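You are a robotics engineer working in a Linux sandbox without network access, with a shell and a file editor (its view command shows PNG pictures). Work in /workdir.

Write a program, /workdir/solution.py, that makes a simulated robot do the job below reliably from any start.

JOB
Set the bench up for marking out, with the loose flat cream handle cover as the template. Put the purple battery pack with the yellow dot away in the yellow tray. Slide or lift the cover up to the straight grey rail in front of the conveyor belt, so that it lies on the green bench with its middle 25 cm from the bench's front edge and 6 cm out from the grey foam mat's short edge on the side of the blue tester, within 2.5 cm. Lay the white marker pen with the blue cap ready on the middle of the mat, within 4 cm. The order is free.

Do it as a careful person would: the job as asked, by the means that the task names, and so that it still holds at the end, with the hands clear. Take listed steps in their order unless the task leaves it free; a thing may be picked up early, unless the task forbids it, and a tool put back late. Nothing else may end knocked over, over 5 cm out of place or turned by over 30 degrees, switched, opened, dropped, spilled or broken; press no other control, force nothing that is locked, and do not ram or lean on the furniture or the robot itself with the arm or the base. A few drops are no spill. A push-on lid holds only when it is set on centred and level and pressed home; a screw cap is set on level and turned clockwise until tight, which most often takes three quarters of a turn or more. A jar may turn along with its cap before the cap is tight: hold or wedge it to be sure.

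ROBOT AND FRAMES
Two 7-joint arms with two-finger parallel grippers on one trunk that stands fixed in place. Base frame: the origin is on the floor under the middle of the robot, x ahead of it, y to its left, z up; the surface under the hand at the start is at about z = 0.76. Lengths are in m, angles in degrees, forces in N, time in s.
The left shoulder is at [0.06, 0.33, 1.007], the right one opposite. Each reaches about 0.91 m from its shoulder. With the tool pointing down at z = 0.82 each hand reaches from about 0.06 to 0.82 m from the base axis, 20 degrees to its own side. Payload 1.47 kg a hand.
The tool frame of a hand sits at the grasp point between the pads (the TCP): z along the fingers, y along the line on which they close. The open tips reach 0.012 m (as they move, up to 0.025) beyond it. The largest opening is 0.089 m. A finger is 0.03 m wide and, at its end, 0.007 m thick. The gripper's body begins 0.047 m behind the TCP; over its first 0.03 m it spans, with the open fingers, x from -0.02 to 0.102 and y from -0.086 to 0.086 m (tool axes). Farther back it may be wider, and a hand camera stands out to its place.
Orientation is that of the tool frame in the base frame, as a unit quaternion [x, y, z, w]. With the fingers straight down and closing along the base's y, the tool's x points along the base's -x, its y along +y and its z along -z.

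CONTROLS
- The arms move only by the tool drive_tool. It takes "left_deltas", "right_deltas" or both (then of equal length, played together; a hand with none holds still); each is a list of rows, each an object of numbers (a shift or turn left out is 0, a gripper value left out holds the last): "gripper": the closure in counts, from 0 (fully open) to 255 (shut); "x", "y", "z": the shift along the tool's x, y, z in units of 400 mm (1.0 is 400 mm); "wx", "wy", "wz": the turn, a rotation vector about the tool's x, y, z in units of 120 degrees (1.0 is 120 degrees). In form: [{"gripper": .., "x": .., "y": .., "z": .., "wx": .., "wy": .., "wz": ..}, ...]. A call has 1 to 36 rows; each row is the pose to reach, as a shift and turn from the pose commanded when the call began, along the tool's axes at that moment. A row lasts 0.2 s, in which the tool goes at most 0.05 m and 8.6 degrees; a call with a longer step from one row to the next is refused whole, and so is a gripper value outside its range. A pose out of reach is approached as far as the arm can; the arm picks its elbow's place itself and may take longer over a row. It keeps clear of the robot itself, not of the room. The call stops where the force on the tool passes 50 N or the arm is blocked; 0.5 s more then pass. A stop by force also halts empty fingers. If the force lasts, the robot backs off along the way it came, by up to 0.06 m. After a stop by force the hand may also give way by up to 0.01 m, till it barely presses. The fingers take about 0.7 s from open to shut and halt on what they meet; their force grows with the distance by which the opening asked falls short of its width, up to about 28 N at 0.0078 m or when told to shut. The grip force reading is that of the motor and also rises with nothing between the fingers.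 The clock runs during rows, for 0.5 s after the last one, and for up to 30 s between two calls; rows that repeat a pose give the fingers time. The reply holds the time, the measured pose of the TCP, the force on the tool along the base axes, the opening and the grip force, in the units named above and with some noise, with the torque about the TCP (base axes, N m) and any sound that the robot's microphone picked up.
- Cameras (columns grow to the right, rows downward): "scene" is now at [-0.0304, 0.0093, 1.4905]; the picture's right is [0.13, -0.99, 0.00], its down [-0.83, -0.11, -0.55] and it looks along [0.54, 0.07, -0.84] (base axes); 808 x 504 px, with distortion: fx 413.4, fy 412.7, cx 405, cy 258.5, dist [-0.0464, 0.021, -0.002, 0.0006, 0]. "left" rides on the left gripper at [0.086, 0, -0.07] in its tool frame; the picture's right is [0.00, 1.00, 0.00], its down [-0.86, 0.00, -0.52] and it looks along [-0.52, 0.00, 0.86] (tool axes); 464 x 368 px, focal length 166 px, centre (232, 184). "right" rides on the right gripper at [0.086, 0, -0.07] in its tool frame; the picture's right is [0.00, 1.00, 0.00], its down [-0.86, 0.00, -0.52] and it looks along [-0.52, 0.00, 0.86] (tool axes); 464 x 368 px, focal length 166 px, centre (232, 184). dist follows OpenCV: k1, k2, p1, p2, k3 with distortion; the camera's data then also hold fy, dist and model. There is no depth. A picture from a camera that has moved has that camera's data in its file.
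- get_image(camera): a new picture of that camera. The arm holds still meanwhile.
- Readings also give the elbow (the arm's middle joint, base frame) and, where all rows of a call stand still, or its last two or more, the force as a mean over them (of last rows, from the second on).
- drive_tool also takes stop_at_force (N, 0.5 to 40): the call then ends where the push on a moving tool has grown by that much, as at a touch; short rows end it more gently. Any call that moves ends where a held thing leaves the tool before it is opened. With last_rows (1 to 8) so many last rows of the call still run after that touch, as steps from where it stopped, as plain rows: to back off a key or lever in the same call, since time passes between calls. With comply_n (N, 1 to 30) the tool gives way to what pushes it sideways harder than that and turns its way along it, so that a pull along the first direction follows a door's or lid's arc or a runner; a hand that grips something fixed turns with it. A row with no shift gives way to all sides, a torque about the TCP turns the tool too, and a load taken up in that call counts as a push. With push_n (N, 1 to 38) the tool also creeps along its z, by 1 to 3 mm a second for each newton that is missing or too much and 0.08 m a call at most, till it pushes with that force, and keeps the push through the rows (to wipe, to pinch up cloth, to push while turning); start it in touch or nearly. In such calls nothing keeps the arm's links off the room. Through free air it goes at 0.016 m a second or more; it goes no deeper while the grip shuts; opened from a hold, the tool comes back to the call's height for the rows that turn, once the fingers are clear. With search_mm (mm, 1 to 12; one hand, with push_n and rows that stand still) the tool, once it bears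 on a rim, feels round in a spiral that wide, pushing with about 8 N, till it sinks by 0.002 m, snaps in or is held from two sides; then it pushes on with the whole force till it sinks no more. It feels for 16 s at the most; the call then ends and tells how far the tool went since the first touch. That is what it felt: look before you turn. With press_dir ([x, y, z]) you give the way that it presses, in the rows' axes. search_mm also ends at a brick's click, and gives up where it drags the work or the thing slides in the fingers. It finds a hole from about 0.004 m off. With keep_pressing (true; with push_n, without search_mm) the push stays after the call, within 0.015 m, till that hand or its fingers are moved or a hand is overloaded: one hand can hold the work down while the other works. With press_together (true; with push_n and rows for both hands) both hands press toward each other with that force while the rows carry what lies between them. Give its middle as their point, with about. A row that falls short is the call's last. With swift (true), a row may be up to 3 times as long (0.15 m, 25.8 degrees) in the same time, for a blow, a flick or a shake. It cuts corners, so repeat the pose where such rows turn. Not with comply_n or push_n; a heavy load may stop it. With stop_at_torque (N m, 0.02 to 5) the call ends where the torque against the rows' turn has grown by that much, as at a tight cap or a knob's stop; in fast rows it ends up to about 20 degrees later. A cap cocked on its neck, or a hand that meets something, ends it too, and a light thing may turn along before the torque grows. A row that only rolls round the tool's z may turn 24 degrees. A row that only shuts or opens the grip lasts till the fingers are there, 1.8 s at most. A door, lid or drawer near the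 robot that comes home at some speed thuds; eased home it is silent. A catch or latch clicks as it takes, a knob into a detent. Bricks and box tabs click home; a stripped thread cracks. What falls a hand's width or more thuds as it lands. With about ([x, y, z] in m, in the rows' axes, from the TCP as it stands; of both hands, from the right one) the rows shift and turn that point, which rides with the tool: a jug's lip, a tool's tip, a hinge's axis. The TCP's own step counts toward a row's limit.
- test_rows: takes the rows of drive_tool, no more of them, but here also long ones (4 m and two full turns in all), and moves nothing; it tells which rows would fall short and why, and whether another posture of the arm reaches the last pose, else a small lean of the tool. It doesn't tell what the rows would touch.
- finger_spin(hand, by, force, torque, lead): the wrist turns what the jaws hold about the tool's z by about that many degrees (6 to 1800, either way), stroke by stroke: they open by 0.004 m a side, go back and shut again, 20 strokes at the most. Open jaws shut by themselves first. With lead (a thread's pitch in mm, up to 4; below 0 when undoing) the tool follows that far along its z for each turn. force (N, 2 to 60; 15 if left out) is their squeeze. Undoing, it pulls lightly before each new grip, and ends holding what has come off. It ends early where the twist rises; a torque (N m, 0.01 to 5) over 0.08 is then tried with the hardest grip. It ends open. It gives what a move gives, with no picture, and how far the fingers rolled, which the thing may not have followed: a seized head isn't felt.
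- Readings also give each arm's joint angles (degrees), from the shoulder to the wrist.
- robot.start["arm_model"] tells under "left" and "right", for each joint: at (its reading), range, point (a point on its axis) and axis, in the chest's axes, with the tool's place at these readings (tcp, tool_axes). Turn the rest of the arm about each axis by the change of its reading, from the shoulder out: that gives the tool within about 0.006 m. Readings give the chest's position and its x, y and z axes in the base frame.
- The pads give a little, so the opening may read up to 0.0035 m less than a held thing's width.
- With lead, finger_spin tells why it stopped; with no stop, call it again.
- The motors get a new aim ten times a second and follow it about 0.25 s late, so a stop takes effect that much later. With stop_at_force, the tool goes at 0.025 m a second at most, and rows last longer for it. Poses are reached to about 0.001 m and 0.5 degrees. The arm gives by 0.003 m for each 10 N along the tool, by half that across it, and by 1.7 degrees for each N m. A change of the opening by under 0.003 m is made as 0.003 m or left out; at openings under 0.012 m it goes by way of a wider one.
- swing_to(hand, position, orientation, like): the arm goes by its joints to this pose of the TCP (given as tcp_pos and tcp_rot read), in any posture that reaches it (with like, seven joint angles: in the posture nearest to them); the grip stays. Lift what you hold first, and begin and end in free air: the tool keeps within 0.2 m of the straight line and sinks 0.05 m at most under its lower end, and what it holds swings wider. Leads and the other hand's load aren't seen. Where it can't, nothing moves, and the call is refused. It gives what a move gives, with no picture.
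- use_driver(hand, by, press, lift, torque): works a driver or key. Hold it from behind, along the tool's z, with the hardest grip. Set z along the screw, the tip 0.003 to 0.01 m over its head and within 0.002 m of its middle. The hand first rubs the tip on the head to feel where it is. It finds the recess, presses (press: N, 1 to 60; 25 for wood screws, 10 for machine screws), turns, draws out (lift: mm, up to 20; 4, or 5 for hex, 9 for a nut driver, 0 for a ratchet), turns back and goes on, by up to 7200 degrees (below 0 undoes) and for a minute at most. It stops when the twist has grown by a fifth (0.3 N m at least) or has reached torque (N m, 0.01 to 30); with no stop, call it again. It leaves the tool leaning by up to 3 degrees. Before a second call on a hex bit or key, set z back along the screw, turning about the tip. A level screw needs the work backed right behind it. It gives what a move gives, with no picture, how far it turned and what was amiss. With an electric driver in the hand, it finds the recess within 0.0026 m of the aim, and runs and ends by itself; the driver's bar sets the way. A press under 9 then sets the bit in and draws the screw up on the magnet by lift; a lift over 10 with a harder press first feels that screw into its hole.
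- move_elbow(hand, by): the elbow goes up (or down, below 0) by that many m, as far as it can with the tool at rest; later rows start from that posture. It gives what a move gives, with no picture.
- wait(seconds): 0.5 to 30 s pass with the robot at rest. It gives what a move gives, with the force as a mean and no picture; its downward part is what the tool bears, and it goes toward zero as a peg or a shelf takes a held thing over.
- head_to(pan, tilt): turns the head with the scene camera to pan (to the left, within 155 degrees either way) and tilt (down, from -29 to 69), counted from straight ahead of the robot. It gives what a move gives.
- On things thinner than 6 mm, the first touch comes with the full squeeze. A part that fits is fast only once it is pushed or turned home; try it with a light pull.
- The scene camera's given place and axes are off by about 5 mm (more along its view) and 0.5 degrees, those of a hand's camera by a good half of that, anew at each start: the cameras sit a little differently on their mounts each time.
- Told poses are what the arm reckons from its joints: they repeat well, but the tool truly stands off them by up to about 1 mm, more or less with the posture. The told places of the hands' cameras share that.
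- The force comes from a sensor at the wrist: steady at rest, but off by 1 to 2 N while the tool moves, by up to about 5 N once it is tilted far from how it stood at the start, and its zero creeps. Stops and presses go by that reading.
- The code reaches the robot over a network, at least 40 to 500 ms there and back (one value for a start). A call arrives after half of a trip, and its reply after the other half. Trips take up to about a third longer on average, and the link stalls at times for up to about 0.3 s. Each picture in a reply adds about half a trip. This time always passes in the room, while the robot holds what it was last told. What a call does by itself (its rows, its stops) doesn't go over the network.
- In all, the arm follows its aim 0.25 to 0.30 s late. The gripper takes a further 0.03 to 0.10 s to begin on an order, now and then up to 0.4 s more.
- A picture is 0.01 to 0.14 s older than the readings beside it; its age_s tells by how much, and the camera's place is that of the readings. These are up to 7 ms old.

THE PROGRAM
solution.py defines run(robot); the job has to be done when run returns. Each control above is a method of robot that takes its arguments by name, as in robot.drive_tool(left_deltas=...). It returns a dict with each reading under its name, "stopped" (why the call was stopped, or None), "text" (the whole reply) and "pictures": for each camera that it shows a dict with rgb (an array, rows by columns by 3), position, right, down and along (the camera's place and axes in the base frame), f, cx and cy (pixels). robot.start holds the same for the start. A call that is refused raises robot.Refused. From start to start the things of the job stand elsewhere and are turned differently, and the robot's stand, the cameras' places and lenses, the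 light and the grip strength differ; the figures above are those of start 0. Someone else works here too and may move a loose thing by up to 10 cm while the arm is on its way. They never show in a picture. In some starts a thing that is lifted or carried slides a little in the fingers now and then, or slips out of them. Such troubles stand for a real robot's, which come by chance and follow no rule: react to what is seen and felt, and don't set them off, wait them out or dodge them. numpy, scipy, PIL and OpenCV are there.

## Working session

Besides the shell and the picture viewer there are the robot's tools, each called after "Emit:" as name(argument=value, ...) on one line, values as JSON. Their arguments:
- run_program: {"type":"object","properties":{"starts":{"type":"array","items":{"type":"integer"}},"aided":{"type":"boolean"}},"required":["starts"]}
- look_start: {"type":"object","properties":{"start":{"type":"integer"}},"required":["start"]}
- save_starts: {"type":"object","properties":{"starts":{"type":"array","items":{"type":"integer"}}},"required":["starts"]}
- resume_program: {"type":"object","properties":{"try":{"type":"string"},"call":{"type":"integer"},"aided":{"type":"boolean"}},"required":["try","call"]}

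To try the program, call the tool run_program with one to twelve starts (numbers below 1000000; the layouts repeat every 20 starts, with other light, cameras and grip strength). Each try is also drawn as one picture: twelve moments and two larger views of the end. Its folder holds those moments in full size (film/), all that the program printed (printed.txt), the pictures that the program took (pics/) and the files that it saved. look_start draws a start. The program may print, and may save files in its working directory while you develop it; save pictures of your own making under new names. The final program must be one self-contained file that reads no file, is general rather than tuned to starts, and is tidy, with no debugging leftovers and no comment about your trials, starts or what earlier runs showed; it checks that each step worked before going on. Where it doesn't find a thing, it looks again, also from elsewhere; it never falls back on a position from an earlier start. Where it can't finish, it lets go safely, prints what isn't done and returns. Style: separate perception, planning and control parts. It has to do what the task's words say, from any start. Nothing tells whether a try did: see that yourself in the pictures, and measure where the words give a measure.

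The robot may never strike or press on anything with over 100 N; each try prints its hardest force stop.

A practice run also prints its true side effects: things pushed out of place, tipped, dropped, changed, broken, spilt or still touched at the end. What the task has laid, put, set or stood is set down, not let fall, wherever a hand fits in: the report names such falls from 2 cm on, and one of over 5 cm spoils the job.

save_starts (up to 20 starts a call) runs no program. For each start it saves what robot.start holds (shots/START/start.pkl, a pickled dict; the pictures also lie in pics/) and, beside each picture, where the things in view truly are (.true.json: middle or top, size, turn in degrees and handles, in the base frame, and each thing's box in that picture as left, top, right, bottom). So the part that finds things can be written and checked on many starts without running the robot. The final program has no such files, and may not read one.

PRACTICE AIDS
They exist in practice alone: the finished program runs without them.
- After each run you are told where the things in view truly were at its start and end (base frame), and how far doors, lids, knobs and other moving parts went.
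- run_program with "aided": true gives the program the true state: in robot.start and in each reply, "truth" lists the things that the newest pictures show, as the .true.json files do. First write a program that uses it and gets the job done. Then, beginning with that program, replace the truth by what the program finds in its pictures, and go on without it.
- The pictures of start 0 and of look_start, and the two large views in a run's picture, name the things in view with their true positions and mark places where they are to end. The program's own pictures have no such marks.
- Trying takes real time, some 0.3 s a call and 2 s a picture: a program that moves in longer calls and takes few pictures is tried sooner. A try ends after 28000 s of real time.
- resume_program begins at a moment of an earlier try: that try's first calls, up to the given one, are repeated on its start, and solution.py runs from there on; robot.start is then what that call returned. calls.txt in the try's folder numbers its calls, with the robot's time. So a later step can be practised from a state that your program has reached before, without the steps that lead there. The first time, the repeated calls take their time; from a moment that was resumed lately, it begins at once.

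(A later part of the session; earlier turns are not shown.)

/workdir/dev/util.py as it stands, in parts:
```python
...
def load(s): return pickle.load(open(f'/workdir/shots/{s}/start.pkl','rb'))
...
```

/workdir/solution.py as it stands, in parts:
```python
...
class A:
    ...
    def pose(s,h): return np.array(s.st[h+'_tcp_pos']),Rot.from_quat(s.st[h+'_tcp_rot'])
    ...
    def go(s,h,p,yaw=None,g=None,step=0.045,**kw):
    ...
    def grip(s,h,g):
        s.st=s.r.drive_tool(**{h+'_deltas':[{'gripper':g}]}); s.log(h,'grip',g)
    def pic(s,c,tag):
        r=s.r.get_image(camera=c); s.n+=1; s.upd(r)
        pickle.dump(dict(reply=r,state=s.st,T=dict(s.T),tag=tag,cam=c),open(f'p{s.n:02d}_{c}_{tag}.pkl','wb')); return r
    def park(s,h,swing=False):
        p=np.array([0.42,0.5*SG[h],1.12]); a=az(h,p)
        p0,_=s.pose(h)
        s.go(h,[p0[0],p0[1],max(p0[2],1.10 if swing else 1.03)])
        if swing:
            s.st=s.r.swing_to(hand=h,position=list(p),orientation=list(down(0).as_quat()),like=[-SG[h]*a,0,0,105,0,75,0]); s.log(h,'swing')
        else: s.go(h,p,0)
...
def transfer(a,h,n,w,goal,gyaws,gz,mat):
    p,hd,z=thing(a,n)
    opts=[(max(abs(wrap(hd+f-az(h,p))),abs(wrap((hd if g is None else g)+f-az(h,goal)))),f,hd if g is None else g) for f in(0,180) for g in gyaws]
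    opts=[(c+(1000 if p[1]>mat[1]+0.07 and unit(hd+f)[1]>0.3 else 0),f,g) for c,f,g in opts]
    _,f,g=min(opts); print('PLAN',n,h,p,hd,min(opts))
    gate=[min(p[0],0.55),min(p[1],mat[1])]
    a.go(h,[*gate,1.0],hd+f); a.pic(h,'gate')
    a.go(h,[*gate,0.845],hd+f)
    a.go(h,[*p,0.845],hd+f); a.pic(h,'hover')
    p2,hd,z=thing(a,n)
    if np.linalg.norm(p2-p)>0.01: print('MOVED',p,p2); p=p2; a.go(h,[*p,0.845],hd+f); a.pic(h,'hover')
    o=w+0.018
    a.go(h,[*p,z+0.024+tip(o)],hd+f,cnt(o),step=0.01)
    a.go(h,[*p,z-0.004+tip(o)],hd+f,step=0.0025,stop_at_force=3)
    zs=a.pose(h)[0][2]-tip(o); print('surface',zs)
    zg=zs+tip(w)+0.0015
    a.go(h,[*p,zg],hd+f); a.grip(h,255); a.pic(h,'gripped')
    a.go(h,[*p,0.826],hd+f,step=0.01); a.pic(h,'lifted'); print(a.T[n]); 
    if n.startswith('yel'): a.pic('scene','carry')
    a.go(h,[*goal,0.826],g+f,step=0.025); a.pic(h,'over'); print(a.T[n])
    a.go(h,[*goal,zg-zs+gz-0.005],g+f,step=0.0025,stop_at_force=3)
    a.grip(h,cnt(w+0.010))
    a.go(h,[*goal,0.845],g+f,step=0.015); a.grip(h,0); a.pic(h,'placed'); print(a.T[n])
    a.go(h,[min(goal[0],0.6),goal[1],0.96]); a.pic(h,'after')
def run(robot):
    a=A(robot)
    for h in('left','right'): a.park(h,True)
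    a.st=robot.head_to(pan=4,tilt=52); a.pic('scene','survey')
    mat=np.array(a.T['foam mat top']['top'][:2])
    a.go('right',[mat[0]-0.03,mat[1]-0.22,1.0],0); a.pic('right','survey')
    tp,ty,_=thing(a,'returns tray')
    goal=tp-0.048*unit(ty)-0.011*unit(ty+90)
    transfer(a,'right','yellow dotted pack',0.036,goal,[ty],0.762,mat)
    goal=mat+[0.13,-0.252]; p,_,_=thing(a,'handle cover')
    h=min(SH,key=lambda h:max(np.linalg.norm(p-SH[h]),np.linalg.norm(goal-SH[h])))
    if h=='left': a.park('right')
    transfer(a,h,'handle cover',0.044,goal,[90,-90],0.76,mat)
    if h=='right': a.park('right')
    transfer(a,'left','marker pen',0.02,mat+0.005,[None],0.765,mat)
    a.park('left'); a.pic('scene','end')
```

Emit:
run_program(starts=[1,4], aided=true)

```text
start 1: the program crashed; ended at 17 s after 8 calls; force stops 0; side effects: none; picture: runs/004_start1/film.png
truly, at the start (base frame, m): yellow dotted pack middle [0.368, 0.218, 0.774], turned 162.0 degrees; returns tray top [0.481, -0.209, 0.762], turned -144.0 degrees; handle cover middle [0.434, 0.317, 0.771], turned -90.0 degrees; rail right of the mat top [0.595, 0.015, 0.76], turned -90.0 degrees; marker pen middle [0.516, 0.161, 0.774], turned 53.0 degrees; foam mat top [0.47, 0.24, 0.765], turned -90.0 degrees; right flap of the carton of battery packs middle [0.472, 0.514, 0.922], turned to 170.1 degrees (shut 0.0, open 170.0); battery plug middle [0.534, 0.592, 0.903], turned 56.0 degrees; battery pack middle [0.492, 0.488, 0.793], turned 170.0 degrees; backing paper middle [0.473, -0.008, 0.761], its own corners [[0.457, -0.019, 0.76], [0.473, -0.027, 0.76], [0.487, 0.002, 0.768], [0.472, 0.011, 0.763]], 100% lying open; backing paper middle [0.504, -0.022, 0.761], its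 own corners [[0.49, -0.018, 0.76], [0.499, -0.036, 0.76], [0.516, -0.027, 0.767], [0.509, -0.008, 0.76]], 100% lying open; battery pack middle [0.456, 0.604, 0.885], turned -78.0 degrees; backing paper middle [0.504, 0.012, 0.761], its own corners [[0.506, 0.027, 0.76], [0.488, 0.014, 0.76], [0.502, -0.002, 0.767], [0.519, 0.01, 0.76]], 100% lying open; battery pack middle [0.52, 0.608, 0.874], turned -67.0 degrees; battery pack middle [0.445, 0.479, 0.769], turned -117.0 degrees; battery pack middle [0.558, 0.516, 0.787], turned -108.0 degrees
truly, at the end (base frame, m): yellow dotted pack middle [0.368, 0.218, 0.774], turned 162.0 degrees; returns tray top [0.481, -0.209, 0.762], turned -144.0 degrees; handle cover middle [0.434, 0.317, 0.771], turned -90.0 degrees; rail right of the mat top [0.595, 0.015, 0.76], turned -90.0 degrees; marker pen middle [0.516, 0.161, 0.774], turned 53.0 degrees; foam mat top [0.47, 0.24, 0.765], turned -90.0 degrees; right flap of the carton of battery packs middle [0.472, 0.514, 0.922], turned to 170.1 degrees (shut 0.0, open 170.0); backing paper middle [0.473, -0.008, 0.761], its own corners [[0.457, -0.019, 0.76], [0.473, -0.027, 0.76], [0.487, 0.002, 0.768], [0.472, 0.011, 0.763]], 100% lying open; backing paper middle [0.504, 0.012, 0.761], its own corners [[0.506, 0.027, 0.76], [0.488, 0.014, 0.76], [0.502, -0.002, 0.767], [0.519, 0.01, 0.76]], 100% lying open; backing paper middle [0.504, -0.022, 0.761], its own corners [[0.49, -0.018, 0.76], [0.499, -0.036, 0.76], [0.516, -0.027, 0.767], [0.509, -0.008, 0.76]], 100% lying open; battery pack middle [0.456, 0.604, 0.885], turned -78.0 degrees; battery plug middle [0.534, 0.592, 0.903], turned 56.0 degrees; plug of the yellow dotted pack middle [0.35, 0.123, 0.767], turned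 179.0 degrees; near flap of the carton of battery packs middle [0.283, 0.682, 0.963], turned to 92.0 degrees (shut 0.0, open 120.0); battery pack middle [0.49, 0.641, 0.886], turned 123.0 degrees; battery pack middle [0.52, 0.608, 0.874], turned -67.0 degrees
truly, parts that move: right flap of the carton of battery packs turns from 0 (shut) to 170 (open) degrees: 170.1 at the start, 170.1 to 170.1 on the way, 170.1 at the end; gauge vane turns from 0 (shut) to 360 (open) degrees: 0 at the start, 0 to 0 on the way, 0 at the end; near flap of the carton of battery packs turns from 0 (shut) to 120 (open) degrees: 92 at the start, 92 to 92 on the way, 92 at the end
left go [0.495 0.37  1.1  ] 180 -> [0.4953, 0.3698, 1.1002]  w 0.0888 0.1 F [0.0, 0.2, -0.2] [-86.9, -25.6, 64.8, 102.5, 23.0, 89.1, 155.2] el 1.281 t 1.1 []
left swing -> [0.4203, 0.4996, 1.12]  w 0.0888 0.1 F [0.1, -0.1, -0.2] [-5.7, -15.2, -16.4, 106.9, -4.1, 87.9, -21.5] el 1.3031 t 5.7 []
right go [ 0.462 -0.034  1.1  ] 180 -> [0.4614, -0.0339, 1.0994]  w 0.0888 0.0 F [0.1, 0.2, -0.3] [25.7, 4.5, 11.3, 89.9, -0.9, 85.6, -142.9] el 1.2951 t 7.0 []
right swing -> [0.4199, -0.5005, 1.1203]  w 0.0888 0.2 F [-0.2, 0.4, 0.4] [-8.4, -15.2, -14.2, 107.0, -3.7, 87.7, -21.8] el 1.303 t 10.5 []
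right go [0.44 0.02 1.  ] 0 -> [0.4399, 0.0194, 0.9997]  w 0.0888 0.0 F [-0.1, 0.2, 0.5] [16.3, 8.6, 28.3, 102.2, -4.3, 70.1, 45.8] el 1.2901 t 16.6 []
Traceback (most recent call last):
  File "solution.py", line 84, in run
    tp,ty,_=thing(a,'returns tray')
            ~~~~~^^^^^^^^^^^^^^^^^^
  File "solution.py", line 53, in thing
    t=a.T[n]; return np.array(t['centre'][:2]),t['yaw']+(0 if n in('marker pen','returns tray') else 90),t['foot_top_z'][0]
      ~~~^^^
KeyError: 'returns tray'

start 4: the program ran to its end; ended at 132 s after 79 calls; force stops 0; side effects: none; picture: runs/004_start4/film.png
truly, at the start (base frame, m): yellow dotted pack middle [0.433, -0.018, 0.774], turned 167.0 degrees; returns tray top [0.462, -0.284, 0.762], turned -87.0 degrees; handle cover middle [0.599, 0.082, 0.771], turned -90.0 degrees; rail right of the mat top [0.645, -0.085, 0.76], turned -90.0 degrees; marker pen middle [0.532, 0.284, 0.774], turned -178.0 degrees; foam mat top [0.52, 0.14, 0.765], turned -90.0 degrees; right flap of the carton of battery packs middle [0.522, 0.414, 0.922], turned to 170.1 degrees (shut 0.0, open 170.0); battery pack middle [0.542, 0.388, 0.793], turned 170.0 degrees; battery pack middle [0.495, 0.379, 0.769], turned -117.0 degrees; battery pack middle [0.498, 0.426, 0.788], turned -90.0 degrees; battery pack middle [0.506, 0.504, 0.885], turned -78.0 degrees; battery pack middle [0.529, 0.418, 0.769], turned 82.0 degrees; returns tray middle [0.462, -0.284, 0.775], turned -87.0 degrees; backing paper middle [0.523, -0.108, 0.761], its own corners [[0.507, -0.119, 0.76], [0.523, -0.127, 0.76], [0.537, -0.098, 0.768], [0.522, -0.089, 0.763]], 100% lying open; battery pack middle [0.609, 0.416, 0.787], turned -108.0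 degrees; backing paper middle [0.554, -0.123, 0.761], its own corners [[0.54, -0.118, 0.76], [0.549, -0.137, 0.76], [0.566, -0.127, 0.767], [0.559, -0.109, 0.76]], 100% lying open
truly, at the end (base frame, m): yellow dotted pack middle [0.449, -0.235, 0.776], turned -177.0 degrees; returns tray top [0.462, -0.284, 0.762], turned -87.0 degrees; handle cover middle [0.65, -0.112, 0.766], turned 0.0 degrees; rail right of the mat top [0.645, -0.085, 0.76], turned -90.0 degrees; marker pen middle [0.526, 0.147, 0.774], turned -178.0 degrees; foam mat top [0.52, 0.14, 0.765], turned -90.0 degrees; near flap of the carton of battery packs middle [0.333, 0.581, 0.963], turned to 92.0 degrees (shut 0.0, open 120.0); right flap of the carton of battery packs middle [0.522, 0.414, 0.922], turned to 170.1 degrees (shut 0.0, open 170.0); battery pack middle [0.506, 0.504, 0.885], turned -78.0 degrees; battery pack middle [0.54, 0.541, 0.886], turned 123.0 degrees; battery pack middle [0.401, 0.602, 0.874], turned 31.0 degrees; battery pack middle [0.458, 0.543, 0.855], turned 60.0 degrees; battery pack middle [0.474, 0.602, 0.867], turned -178.0 degrees; battery pack middle [0.371, 0.552, 0.851], turned 87.0 degrees; battery pack middle [0.436, 0.534, 0.837], turned 38.0 degrees; battery pack middle [0.372, 0.523, 0.84], turned -79.0 degrees
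truly, parts that move: right flap of the carton of battery packs turns from 0 (shut) to 170 (open) degrees: 170.1 at the start, 170.1 to 170.1 on the way, 170.1 at the end; tester power switch turns from 0 (shut) to 24 (open) degrees: -0 at the start, -0 to -0 on the way, -0 at the end; near flap of the carton of battery packs turns from 0 (shut) to 120 (open) degrees: 92 at the start, 92 to 92 on the way, 92 at the end; test button slides from 0 (shut) to 4 (open) mm: -0 at the start, -0 to -0 on the way, -0 at the end; charger power switch turns from 0 (shut) to 24 (open) degrees: -0 at the start, -0 to -0 on the way, -0 at the end
[1.8, 14.3, 3.8, 127.1, -1.5, 38.5, 8.7] el 1.2779 t 103.4 []
left go [0.532 0.284 0.785] 2 -> [0.5319, 0.2844, 0.7896] stopped in row 11 (left hand): the force on the tool changed by as much as was asked; the  w 0.038 0.0 F [-0.3, -0.3, 0.3] [2.2, 17.3, 3.4, 127.6, -2.5, 35.1, 9.7] el 1.271 t 106.7 []
surface 0.7654707070707071
left go [0.532 0.284 0.792] 2 -> [0.5321, 0.2844, 0.7918]  w 0.038 0.0 F [0.3, -0.1, 0.3] [1.7, 17.1, 3.8, 127.2, -1.7, 36.0, 8.4] el 1.2719 t 107.9 []
left grip 255 -> [0.5319, 0.2843, 0.7918]  w 0.0168 24.8 F [0.2, -0.1, 0.0] [1.7, 17.1, 3.8, 127.2, -1.7, 36.0, 8.4] el 1.2719 t 109.5 []
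left go [0.532 0.284 0.826] 2 -> [0.5323, 0.2834, 0.8266]  w 0.0168 24.9 F [0.0, -0.3, -0.4] [1.6, 12.6, 4.0, 126.5, -1.3, 40.6, 8.2] el 1.2809 t 111.8 []
{'name': 'marker pen', 'centre': [0.533, 0.285, 0.808], 'size': [0.135, 0.02, 0.018], 'yaw': -178.0, 'tilt': 2, 'foot_top_z': [0.798, 0.818]}
left go [0.525 0.145 0.826] 2 -> [0.5251, 0.1447, 0.8255]  w 0.0168 25.0 F [0.1, -0.1, -0.2] [13.1, 17.1, 8.9, 120.4, -3.9, 42.7, 26.6] el 1.2722 t 114.6 []
{'name': 'marker pen', 'centre': [0.526, 0.146, 0.808], 'size': [0.135, 0.02, 0.018], 'yaw': -178.0, 'tilt': 2, 'foot_top_z': [0.798, 0.817]}
left go [0.525 0.145 0.787] 2 -> [0.5256, 0.1455, 0.7921] stopped in row 16 (left hand): the force on the tool changed by as much as was asked; the  w 0.0168 24.2 F [0.1, -0.2, 0.5] [13.5, 21.1, 8.3, 121.2, -4.9, 37.9, 27.2] el 1.262 t 119.3 []
left grip 169 -> [0.5256, 0.1455, 0.792]  w 0.0296 0.0 F [0.0, -0.1, 0.3] [13.4, 21.2, 8.3, 121.2, -4.9, 37.9, 27.2] el 1.262 t 120.7 []
left go [0.525 0.145 0.845] 2 -> [0.5252, 0.1448, 0.8456]  w 0.0296 0.0 F [0.3, -0.2, -0.2] [13.0, 15.0, 9.1, 119.6, -3.3, 45.5, 26.2] el 1.2769 t 122.5 []
left grip 0 -> [0.5248, 0.1449, 0.845]  w 0.0888 0.1 F [0.1, -0.7, -0.1] [13.0, 15.0, 9.1, 119.6, -3.3, 45.5, 26.2] el 1.2758 t 124.1 []
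{'name': 'marker pen', 'centre': [0.526, 0.147, 0.774], 'size': [0.135, 0.02, 0.018], 'yaw': -178.0, 'tilt': 0, 'foot_top_z': [0.765, 0.783]}
left go [0.525 0.145 0.96 ] 2 -> [0.5256, 0.1453, 0.9604]  w 0.0888 0.1 F [-0.1, 0.1, -0.4] [12.5, 6.2, 9.5, 110.7, -1.2, 63.0, 24.7] el 1.293 t 126.4 []
left go [0.526 0.145 1.03 ] 2 -> [0.5254, 0.1451, 1.0293]  w 0.0888 0.1 F [-0.5, 0.0, -0.1] [12.5, 4.6, 9.6, 101.3, -0.7, 74.5, 24.4] el 1.2951 t 128.4 []
left go [0.42 0.5  1.12] 0 -> [0.4207, 0.4999, 1.1203]  w 0.0888 0.1 F [-0.5, -0.1, 0.2] [-5.7, -15.4, -16.2, 107.0, -4.3, 87.6, -21.4] el 1.3029 t 131.1 []
```

```bash
cd /workdir/runs/004_start4; cut -c1-230 printed.txt | head -62; cat > /workdir/dev/pk.py <<'E'
import sys,glob,pickle,cv2,numpy as np
fs=sorted(glob.glob(sys.argv[1]+'/p*.pkl')); ims=[]
for f in fs:
    d=pickle.load(open(f,'rb'))
    if d['cam']=='scene': continue
    im=np.ascontiguousarray(d['reply']['pictures'][d['cam']]['rgb'][...,::-1]); cv2.putText(im,f.split('/')[-1][:-4],(5,360),0,0.6,(0,0,255),2); ims.append(im)
while len(ims)%4: ims.append(ims[0]*0)
cv2.imwrite('/workdir/dev/o.png',np.vstack([np.hstack(ims[i:i+4]) for i in range(0,min(len(ims),16),4)]))
E
python3 /workdir/dev/pk.py .
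```

```text
left go [0.479 0.249 1.1  ] -180 -> [0.4775, 0.249, 1.0998]  w 0.0888 0.0 F [-0.1, 0.1, 0.3] [79.4, -21.1, -55.9, 105.4, -17.4, 86.8, -153.8] el 1.2909 t 1.4 []
left swing -> [0.4201, 0.4997, 1.1201]  w 0.0888 0.0 F [0.1, -0.3, 0.1] [-5.6, -15.6, -16.4, 107.2, -4.3, 87.5, -21.1] el 1.3033 t 5.1 []
right go [ 0.428 -0.176  1.1  ] 180 -> [0.4275, -0.1755, 1.1003]  w 0.0888 0.1 F [0.3, 0.1, 0.0] [82.0, -24.6, -46.5, 110.2, -17.6, 87.3, -140.9] el 1.288 t 6.5 []
right swing -> [0.4197, -0.5001, 1.1193]  w 0.0888 0.1 F [0.5, 0.1, -0.1] [-5.4, -15.3, -16.5, 107.0, -4.3, 87.8, -21.2] el 1.3028 t 10.0 []
right go [ 0.49 -0.08  1.  ] 0 -> [0.4901, -0.081, 1.0004]  w 0.0888 0.0 F [0.5, -0.1, -0.1] [14.4, 4.3, 16.2, 106.5, -1.2, 69.4, 31.0] el 1.2948 t 16.0 []
PLAN yellow dotted pack right [ 0.433 -0.018] 257.0 (np.float64(79.48783908147038), 180, -87.0)
right go [ 0.433 -0.018  1.   ] 77 -> [0.4327, -0.017, 1.0]  w 0.0888 0.1 F [0.2, 0.1, -0.1] [18.0, 2.1, 22.4, 109.2, -1.0, 68.6, -36.0] el 1.298 t 20.4 []
right go [ 0.433 -0.018  0.845] 77 -> [0.4333, -0.0182, 0.8442]  w 0.0888 0.0 F [0.3, 0.0, 0.1] [19.1, 13.5, 21.4, 122.9, -7.1, 44.6, -32.3] el 1.2798 t 22.9 []
right go [ 0.433 -0.018  0.845] 77 -> [0.4333, -0.0185, 0.8456]  w 0.0888 0.0 F [0.3, -0.2, -0.1] [19.1, 13.3, 21.4, 122.9, -7.0, 44.7, -31.8] el 1.281 t 24.0 []
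right go [ 0.433 -0.018  0.811] 77 -> [0.4329, -0.0181, 0.8108]  w 0.054 0.1 F [0.5, 0.1, 0.0] [19.8, 17.7, 20.4, 123.8, -9.2, 40.3, -30.4] el 1.271 t 26.4 []
right go [ 0.433 -0.018  0.783] 77 -> [0.4333, -0.0173, 0.7873] stopped in row 12 (right hand): the force on the tool changed by as much as was asked; the w 0.054 0.2 F [0.3, -0.1, 0.3] [20.6, 20.6, 19.5, 124.4, -11.5, 36.6, -29.1
surface 0.765214705882353
right go [ 0.433 -0.018  0.791] 77 -> [0.432, -0.0185, 0.7905]  w 0.054 0.0 F [-0.1, 0.1, -0.2] [20.5, 19.9, 19.6, 124.8, -11.2, 36.8, -29.3] el 1.2661 t 31.1 []
right grip 255 -> [0.4327, -0.0179, 0.7919]  w 0.0363 24.9 F [-0.1, -0.1, 2.1] [20.0, 19.9, 19.9, 124.7, -10.4, 36.8, -29.9] el 1.2662 t 32.6 []
right go [ 0.433 -0.018  0.826] 77 -> [0.4323, -0.0183, 0.8254]  w 0.0359 24.6 F [0.2, 0.1, -1.1] [19.7, 15.7, 20.9, 123.7, -8.8, 42.1, -30.6] el 1.2762 t 35.0 []
{'name': 'yellow dotted pack', 'centre': [0.433, -0.017, 0.807], 'size': [0.036, 0.066, 0.018], 'yaw': 167.0, 'tilt': 0, 'foot_top_z': [0.797, 0.816]}
right go [ 0.449 -0.237  0.826] 93 -> [0.4489, -0.2361, 0.8257]  w 0.0359 25.2 F [-0.2, 0.0, -0.9] [0.9, 0.8, 12.8, 142.3, -0.6, 37.0, -78.7] el 1.299 t 39.0 []
{'name': 'yellow dotted pack', 'centre': [0.45, -0.236, 0.807], 'size': [0.036, 0.066, 0.018], 'yaw': -177.0, 'tilt': 0, 'foot_top_z': [0.798, 0.816]}
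right go [ 0.449 -0.237  0.783] 93 -> [0.4493, -0.2367, 0.7951] stopped in row 15 (right hand): the force on the tool changed by as much as was asked; the w 0.0359 24.8 F [0.3, -0.1, 0.3] [0.9, 5.5, 12.4, 143.2, -2.3, 31.5, -77.9]
right grip 123 -> [0.4493, -0.2367, 0.795]  w 0.0464 0.1 F [0.0, -0.1, 0.2] [0.9, 5.5, 12.4, 143.2, -2.3, 31.5, -77.9] el 1.2939 t 44.7 []
right go [ 0.449 -0.237  0.845] 93 -> [0.4481, -0.2367, 0.8452]  w 0.0464 0.1 F [0.0, 0.0, -0.2] [0.9, -2.2, 12.7, 141.6, 0.7, 40.5, -80.1] el 1.302 t 46.5 []
right grip 0 -> [0.4482, -0.2364, 0.845]  w 0.0884 0.0 F [0.2, 0.2, 0.0] [0.9, -2.1, 12.6, 141.5, 0.9, 40.5, -80.4] el 1.302 t 48.0 []
{'name': 'yellow dotted pack', 'centre': [0.449, -0.235, 0.776], 'size': [0.036, 0.066, 0.018], 'yaw': -177.0, 'tilt': 5, 'foot_top_z': [0.764, 0.788]}
right go [ 0.449 -0.237  0.96 ] 93 -> [0.4488, -0.2376, 0.96]  w 0.0884 0.1 F [0.1, 0.1, 0.0] [1.3, -13.2, 11.3, 131.8, 3.1, 61.0, -82.4] el 1.304 t 50.2 []
PLAN handle cover right [0.599 0.082] 0.0 (np.float64(69.72115586792921), 0, 90)
right go [0.55  0.082 1.   ] 0 -> [0.5489, 0.083, 0.9992]  w 0.0884 0.1 F [-0.1, 0.2, 0.5] [29.4, 37.1, 18.4, 61.1, -11.3, 83.4, 45.7] el 1.211 t 54.1 []
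right go [0.55  0.082 0.845] 0 -> [0.5495, 0.0824, 0.8447]  w 0.0884 0.0 F [-0.2, 0.0, -0.1] [28.1, 41.5, 16.8, 79.6, -12.4, 60.8, 46.7] el 1.193 t 56.7 []
right go [0.599 0.082 0.845] 0 -> [0.5992, 0.0821, 0.8452]  w 0.0884 0.0 F [0.0, 0.3, 0.4] [28.4, 50.8, 15.4, 63.2, -12.6, 67.6, 42.9] el 1.153 t 58.1 []
MOVED [0.599 0.082] [0.534 0.156]
right go [0.534 0.156 0.845] -1 -> [0.5338, 0.1566, 0.8445]  w 0.0884 0.0 F [-0.4, 0.1, 0.0] [37.0, 51.1, 15.3, 62.8, -13.1, 67.8, 53.1] el 1.1521 t 60.5 []
right go [0.534 0.156 0.81 ] -1 -> [0.5342, 0.1551, 0.8094]  w 0.0624 0.1 F [0.3, 0.2, 0.6] [36.6, 52.8, 15.0, 65.7, -13.2, 63.0, 53.1] el 1.1441 t 63.0 []
right go [0.534 0.156 0.782] -1 -> [0.5351, 0.1565, 0.786] stopped in row 12 (right hand): the force on the tool changed by as much as was asked; the w 0.0624 0.0 F [-0.4, -0.8, 1.3] [35.9, 55.6, 16.6, 65.0, -15.8, 61.7, 53.8] el 
surface 0.7654710144927537
right go [0.534 0.156 0.79 ] -1 -> [0.5336, 0.1561, 0.79]  w 0.0624 0.0 F [-0.2, 0.1, 0.2] [35.5, 54.6, 16.8, 66.2, -15.4, 61.1, 54.2] el 1.1359 t 67.6 []
right grip 255 -> [0.5336, 0.1559, 0.7901]  w 0.0437 25.1 F [-0.1, 0.1, 0.4] [35.6, 54.6, 16.8, 66.1, -15.4, 61.2, 54.2] el 1.1359 t 69.5 []
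right go [0.534 0.156 0.826] -1 -> [0.5329, 0.1563, 0.8263]  w 0.0437 24.8 F [-0.3, 0.0, 0.0] [35.6, 52.0, 17.1, 64.8, -14.6, 65.2, 53.8] el 1.148 t 71.9 []
{'name': 'handle cover', 'centre': [0.534, 0.156, 0.807], 'size': [0.044, 0.117, 0.011], 'yaw': -91.0, 'tilt': 0, 'foot_top_z': [0.801, 0.813]}
right go [ 0.65  -0.112  0.826] 90 -> [0.651, -0.1112, 0.8273]  w 0.0437 24.8 F [-0.3, 0.0, 0.2] [-2.5, 43.6, 31.1, 83.9, -24.7, 59.1, -55.5] el 1.1879 t 76.0 []
{'name': 'handle cover', 'centre': [0.651, -0.112, 0.808], 'size': [0.044, 0.117, 0.011], 'yaw': 0.0, 'tilt': 1, 'foot_top_z': [0.802, 0.814]}
right go [ 0.65  -0.112  0.78 ] 90 -> [0.6501, -0.1125, 0.7852] stopped in row 19 (right hand): the force on the tool changed by as much as was asked; the w 0.0437 25.1 F [0.0, 0.3, 0.7] [-1.7, 47.3, 29.4, 84.7, -26.2, 55.2, -55.1
right grip 100 -> [0.65, -0.1125, 0.7851]  w 0.0536 0.0 F [-0.1, 0.3, 0.2] [-1.7, 47.3, 29.4, 84.7, -26.2, 55.2, -55.1] el 1.172 t 82.9 []
right go [ 0.65  -0.112  0.845] 90 -> [0.6502, -0.1127, 0.8453]  w 0.0536 0.0 F [-0.2, 0.0, 0.0] [-2.6, 42.0, 31.2, 83.4, -23.6, 61.0, -56.6] el 1.195 t 84.6 []
right grip 0 -> [0.6501, -0.1126, 0.8453]  w 0.0884 0.0 F [-0.1, 0.2, 0.1] [-2.5, 42.0, 31.2, 83.4, -23.6, 61.1, -56.6] el 1.195 t 86.2 []
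{'name': 'handle cover', 'centre': [0.65, -0.112, 0.766], 'size': [0.044, 0.117, 0.011], 'yaw': 0.0, 'tilt': 0, 'foot_top_z': [0.76, 0.771]}
right go [ 0.6   -0.112  0.96 ] 90 -> [0.6006, -0.1126, 0.9591]  w 0.0884 0.0 F [0.1, -0.1, 0.0] [-6.8, 26.3, 36.2, 88.6, -15.8, 70.4, -58.3] el 1.2508 t 88.4 []
right go [ 0.601 -0.113  1.03 ] 90 -> [0.6, -0.1122, 1.0309]  w 0.0888 0.0 F [-0.1, 0.3, 0.4] [-5.1, 24.9, 36.4, 78.4, -14.9, 81.4, -59.2] el 1.2549 t 90.7 []
right go [ 0.42 -0.5   1.12] 0 -> [0.4201, -0.4998, 1.1206]  w 0.0884 0.0 F [0.0, 0.2, 0.3] [-39.2, -14.6, 11.7, 106.5, 3.0, 88.2, -27.9] el 1.3031 t 94.0 []
PLAN marker pen left [0.532 0.284] -178.0 (np.float64(23.695109460796886), 180, -178.0)
left go [0.532 0.14  1.   ] 2 -> [0.5322, 0.1395, 1.0002]  w 0.0888 0.1 F [-0.1, 0.0, 0.0] [12.3, 6.6, 10.2, 103.7, -1.2, 69.9, 24.5] el 1.292 t 96.9 []
left go [0.532 0.14  0.845] 2 -> [0.5321, 0.1399, 0.8456]  w 0.0888 0.2 F [0.0, -0.5, 0.5] [12.8, 16.5, 9.5, 117.6, -3.6, 46.3, 26.7] el 1.2731 t 99.3 []
left go [0.532 0.284 0.845] 2 -> [0.5316, 0.2838, 0.8444]  w 0.0888 0.0 F [-0.2, -0.8, -0.1] [1.6, 10.6, 4.0, 125.8, -0.8, 43.6, 8.2] el 1.2851 t 101.0 []
left go [0.532 0.284 0.813] 2 -> [0.5321, 0.2842, 0.8124]  w 0.038 0.0 F [0.1, -0.3, 0.1] [1.8, 14.3, 3.8, 127.1, -1.5, 38.5, 8.7] el 1.2779 t 103.4 []
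left go [0.532 0.284 0.785] 2 -> [0.5319, 0.2844, 0.7896] stopped in row 11 (left hand): the force on the tool changed by as much as was asked; the  w 0.038 0.0 F [-0.3, -0.3, 0.3] [2.2, 17.3, 3.4, 127.6, -2.5, 35.1, 9.7] el 1.271
surface 0.7654707070707071
left go [0.532 0.284 0.792] 2 -> [0.5321, 0.2844, 0.7918]  w 0.038 0.0 F [0.3, -0.1, 0.3] [1.7, 17.1, 3.8, 127.2, -1.7, 36.0, 8.4] el 1.2719 t 107.9 []
left grip 255 -> [0.5319, 0.2843, 0.7918]  w 0.0168 24.8 F [0.2, -0.1, 0.0] [1.7, 17.1, 3.8, 127.2, -1.7, 36.0, 8.4] el 1.2719 t 109.5 []
left go [0.532 0.284 0.826] 2 -> [0.5323, 0.2834, 0.8266]  w 0.0168 24.9 F [0.0, -0.3, -0.4] [1.6, 12.6, 4.0, 126.5, -1.3, 40.6, 8.2] el 1.2809 t 111.8 []
{'name': 'marker pen', 'centre': [0.533, 0.285, 0.808], 'size': [0.135, 0.02, 0.018], 'yaw': -178.0, 'tilt': 2, 'foot_top_z': [0.798, 0.818]}
left go [0.525 0.145 0.826] 2 -> [0.5251, 0.1447, 0.8255]  w 0.0168 25.0 F [0.1, -0.1, -0.2] [13.1, 17.1, 8.9, 120.4, -3.9, 42.7, 26.6] el 1.2722 t 114.6 []
{'name': 'marker pen', 'centre': [0.526, 0.146, 0.808], 'size': [0.135, 0.02, 0.018], 'yaw': -178.0, 'tilt': 2, 'foot_top_z': [0.798, 0.817]}
left go [0.525 0.145 0.787] 2 -> [0.5256, 0.1455, 0.7921] stopped in row 16 (left hand): the force on the tool changed by as much as was asked; the  w 0.0168 24.2 F [0.1, -0.2, 0.5] [13.5, 21.1, 8.3, 121.2, -4.9, 37.9, 27.2] el 1.
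left grip 169 -> [0.5256, 0.1455, 0.792]  w 0.0296 0.0 F [0.0, -0.1, 0.3] [13.4, 21.2, 8.3, 121.2, -4.9, 37.9, 27.2] el 1.262 t 120.7 []
```

View /workdir/runs/004_start4/film.png

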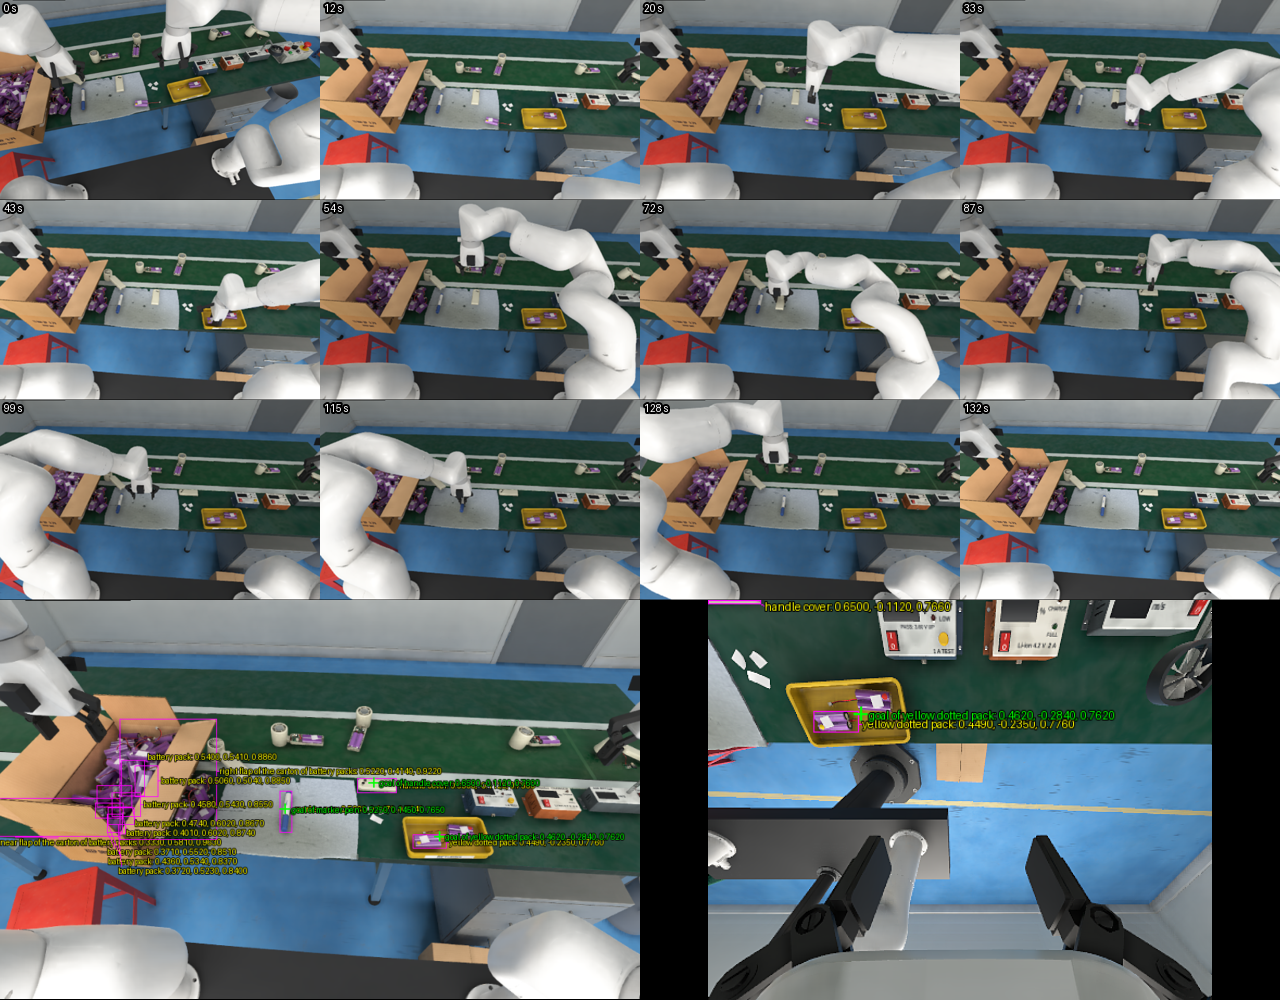

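View /workdir/dev/o.png

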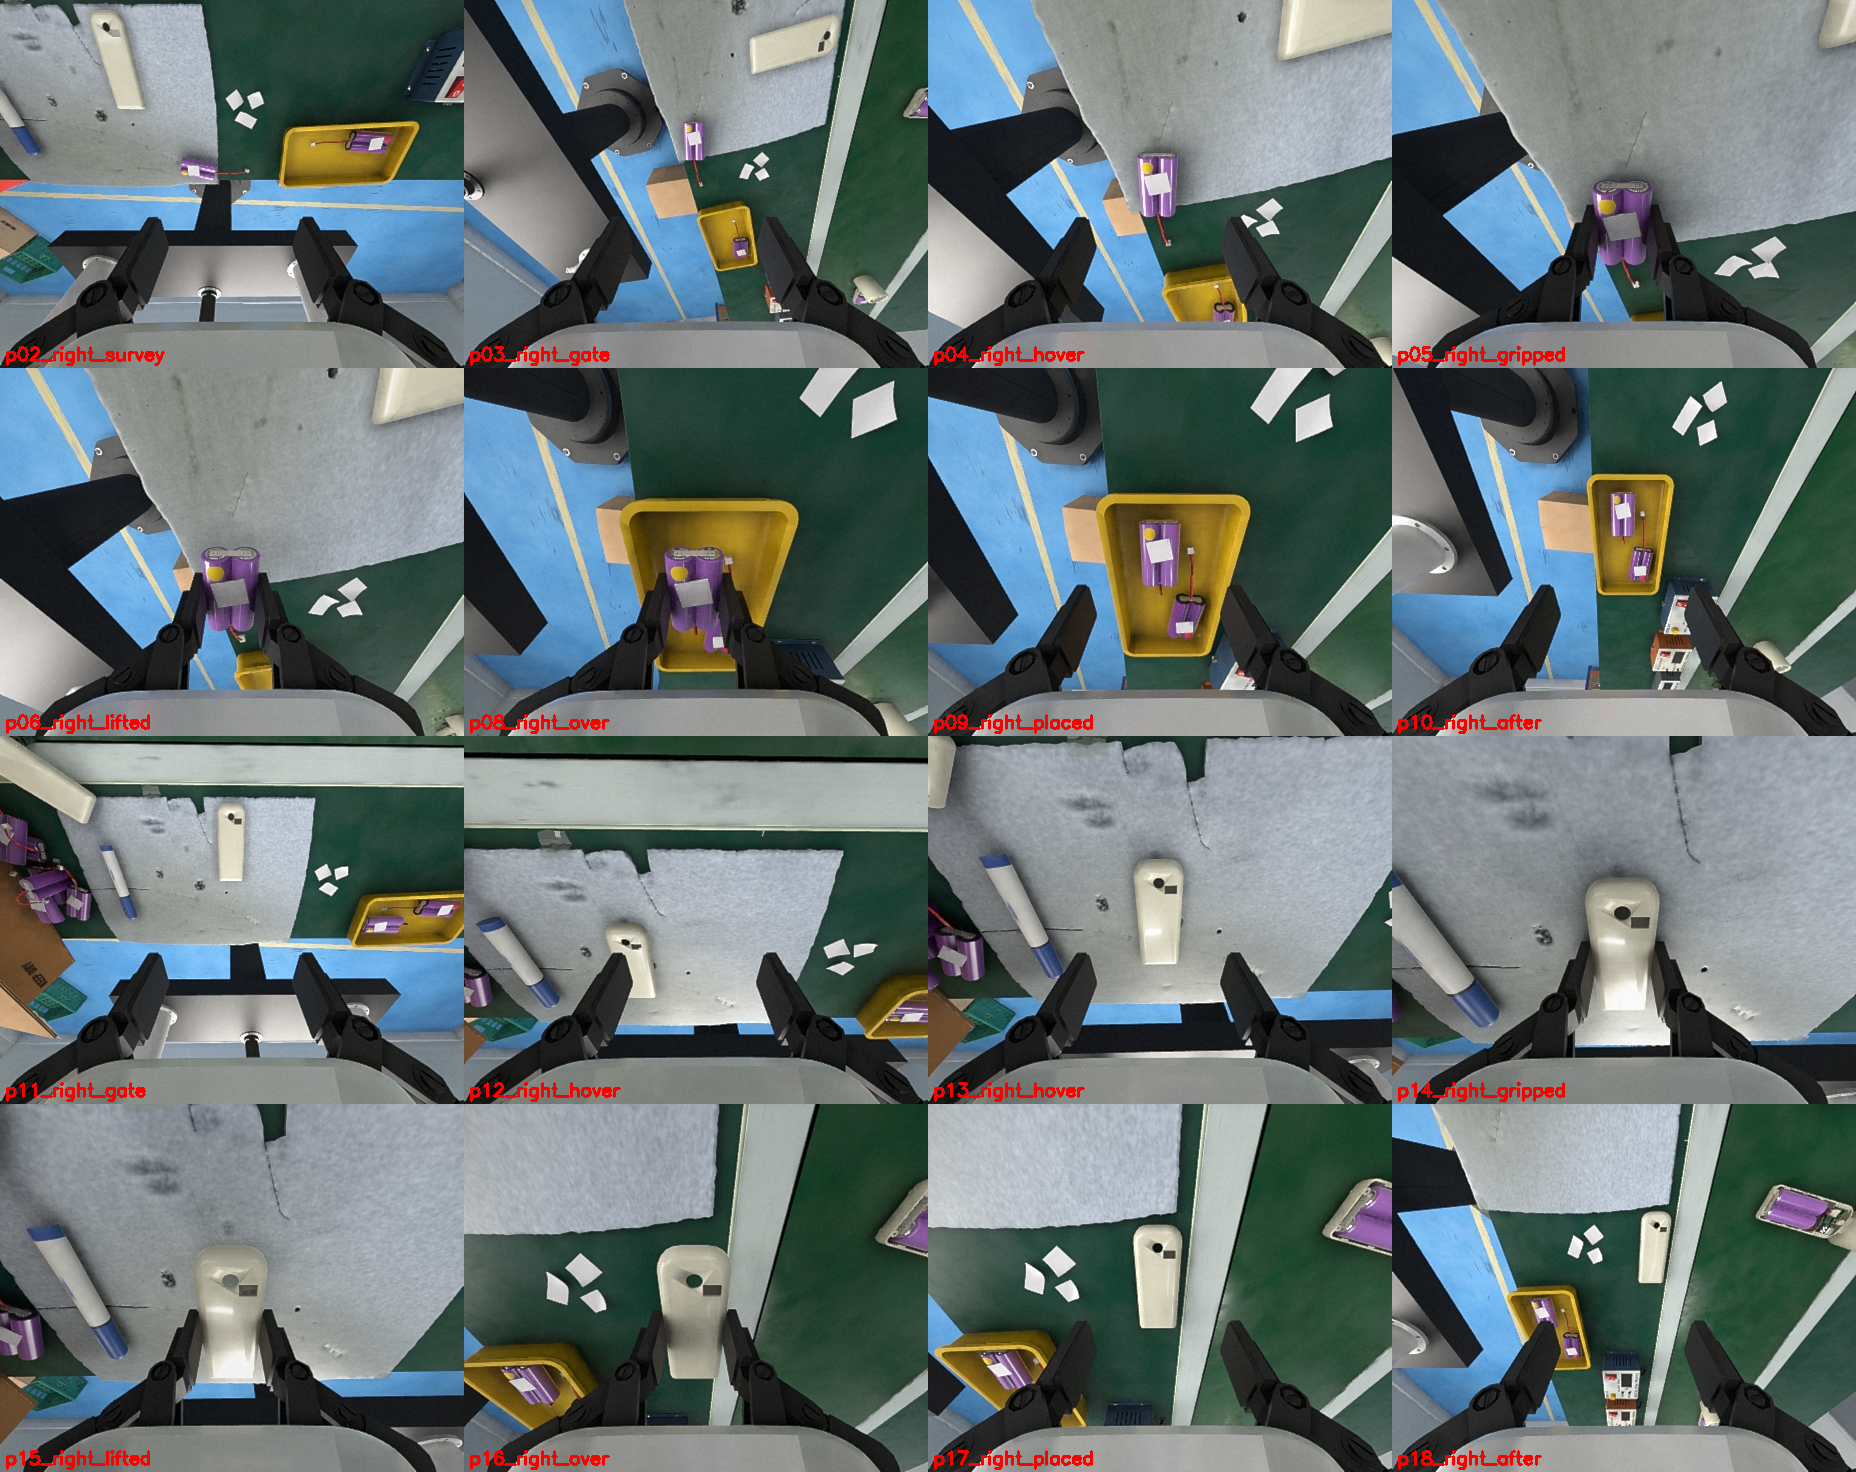

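```bash
cd /workdir/runs/004_start4; python3 - <<'E'
import pickle,glob,cv2,numpy as np
for f in sorted(glob.glob('p*.pkl')):
    d=pickle.load(open(f,'rb'))
    t=d['reply']['truth']; t=t if isinstance(t,list) else t['things']
    print(f,[(x['name'][:14],x['centre']) for x in t if 'plug of' in x['name']])
d=pickle.load(open('p07_scene_carry.pkl','rb'))
a=d['reply']['pictures']['scene']['rgb'][220:340,380:560,::-1]
a=cv2.resize(a,None,fx=5,fy=5,interpolation=cv2.INTER_CUBIC)
d=pickle.load(open('p06_right_lifted.pkl','rb'))
b=cv2.resize(d['reply']['pictures']['right']['rgb'][170:320,160:310,::-1],None,fx=4,fy=4,interpolation=cv2.INTER_CUBIC)
cv2.imwrite('/workdir/dev/o.png',np.hstack([a,b]))
print(d['reply'].keys())
E
```

```text
p01_scene_survey.pkl []
p02_right_survey.pkl []
p03_right_gate.pkl []
p04_right_hover.pkl []
p05_right_gripped.pkl [('plug of the ye', [0.425, -0.113, 0.763])]
p06_right_lifted.pkl [('plug of the ye', [0.425, -0.111, 0.785])]
p07_scene_carry.pkl [('plug of the ye', [0.424, -0.111, 0.783])]
p08_right_over.pkl [('plug of the re', [0.481, -0.234, 0.766])]
p09_right_placed.pkl [('plug of the re', [0.481, -0.234, 0.766])]
p10_right_after.pkl []
p11_right_gate.pkl []
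p12_right_hover.pkl []
p13_right_hover.pkl []
p14_right_gripped.pkl []
p15_right_lifted.pkl []
p16_right_over.pkl []
p17_right_placed.pkl []
p18_right_after.pkl []
p19_left_gate.pkl []
p20_left_hover.pkl []
p21_left_gripped.pkl []
p22_left_lifted.pkl []
p23_left_over.pkl []
p24_left_placed.pkl []
p25_left_after.pkl []
p26_scene_end.pkl []
dict_keys(['stopped', 'text', 'taken', 'truth', 'pictures'])
```

View /workdir/dev/o.png

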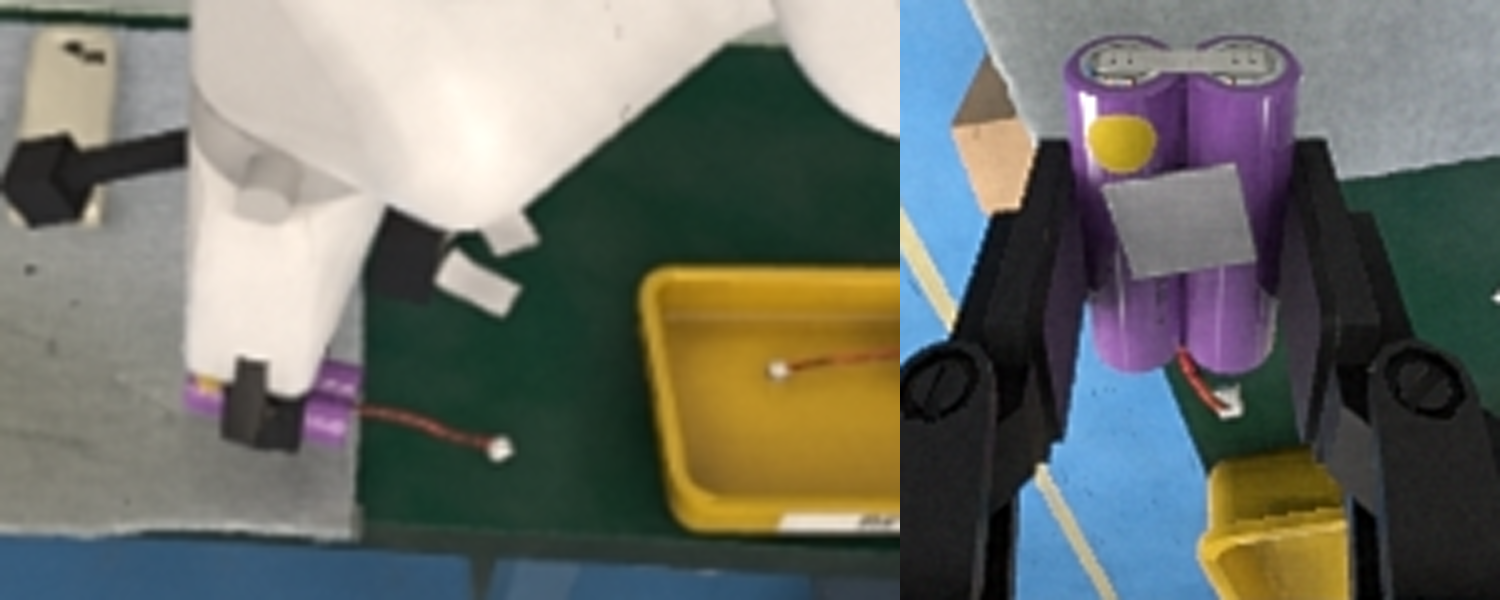

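```bash
cd /workdir; python3 - <<'E'
s=open('solution.py').read()
s=s.replace("""    t=a.T[n]; return np.array(t['centre'][:2]),t['yaw']+(0 if n in('marker pen','returns tray') else 90),t['foot_top_z'][0]""",
"""    if n=='returns tray': t=a.T[n+' top']; return np.array(t['top'][:2]),t['yaw'],0.76
    t=a.T[n]; return np.array(t['centre'][:2]),t['yaw']+(0 if n in('marker pen','returns tray') else 90),t['foot_top_z'][0]""")
s=s.replace("""    if n.startswith('yel'): a.pic('scene','carry')
    a.go(h,[*goal,0.826],g+f,step=0.025); a.pic(h,'over'); print(a.T[n])
""","""    zc=0.841 if n.startswith('yel') else 0.826
    if a.st[h+'_width']>0.008:
        a.go(h,[*p,zc],hd+f,step=0.01)
    if a.st[h+'_width']>0.008:
        a.go(h,[*goal,zc],g+f,step=0.025); print(a.st['text'][-400:] if a.st['stopped'] else ''); a.pic(h,'over'); print(a.T[n])
    if a.st[h+'_width']<0.008 or a.st['stopped']:
        print('SLIPPED',a.st['text']); a.grip(h,0); q=a.pose(h)[0]; a.go(h,[q[0],min(q[1],mat[1]),0.85]);a.go(h,[q[0],min(q[1],mat[1]),0.96]); a.pic(h,'lost'); a.pic('scene','lost')
        a.lost=getattr(a,'lost',0)+1
        if a.lost<4: return transfer(a,h,n,w,goal,gyaws,gz,mat)
        return
""")
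s=s.replace("a.go('right',[mat[0]-0.03,mat[1]-0.22,1.0],0)","a.go('right',[mat[0]+0.04,mat[1]-0.22,1.0],0)")
s=s.replace("    a.park('left'); a.pic('scene','end')","    a.park('left'); a.pic('scene','end'); print(('.'*100+'\\n')*30)")
s=s.replace("print(('.'*100+'\\n')*30)","print(' '*3000)")
open('solution.py','w').write(s)
E
cp solution.py dev/proto.py
```

```text
(no output)
```

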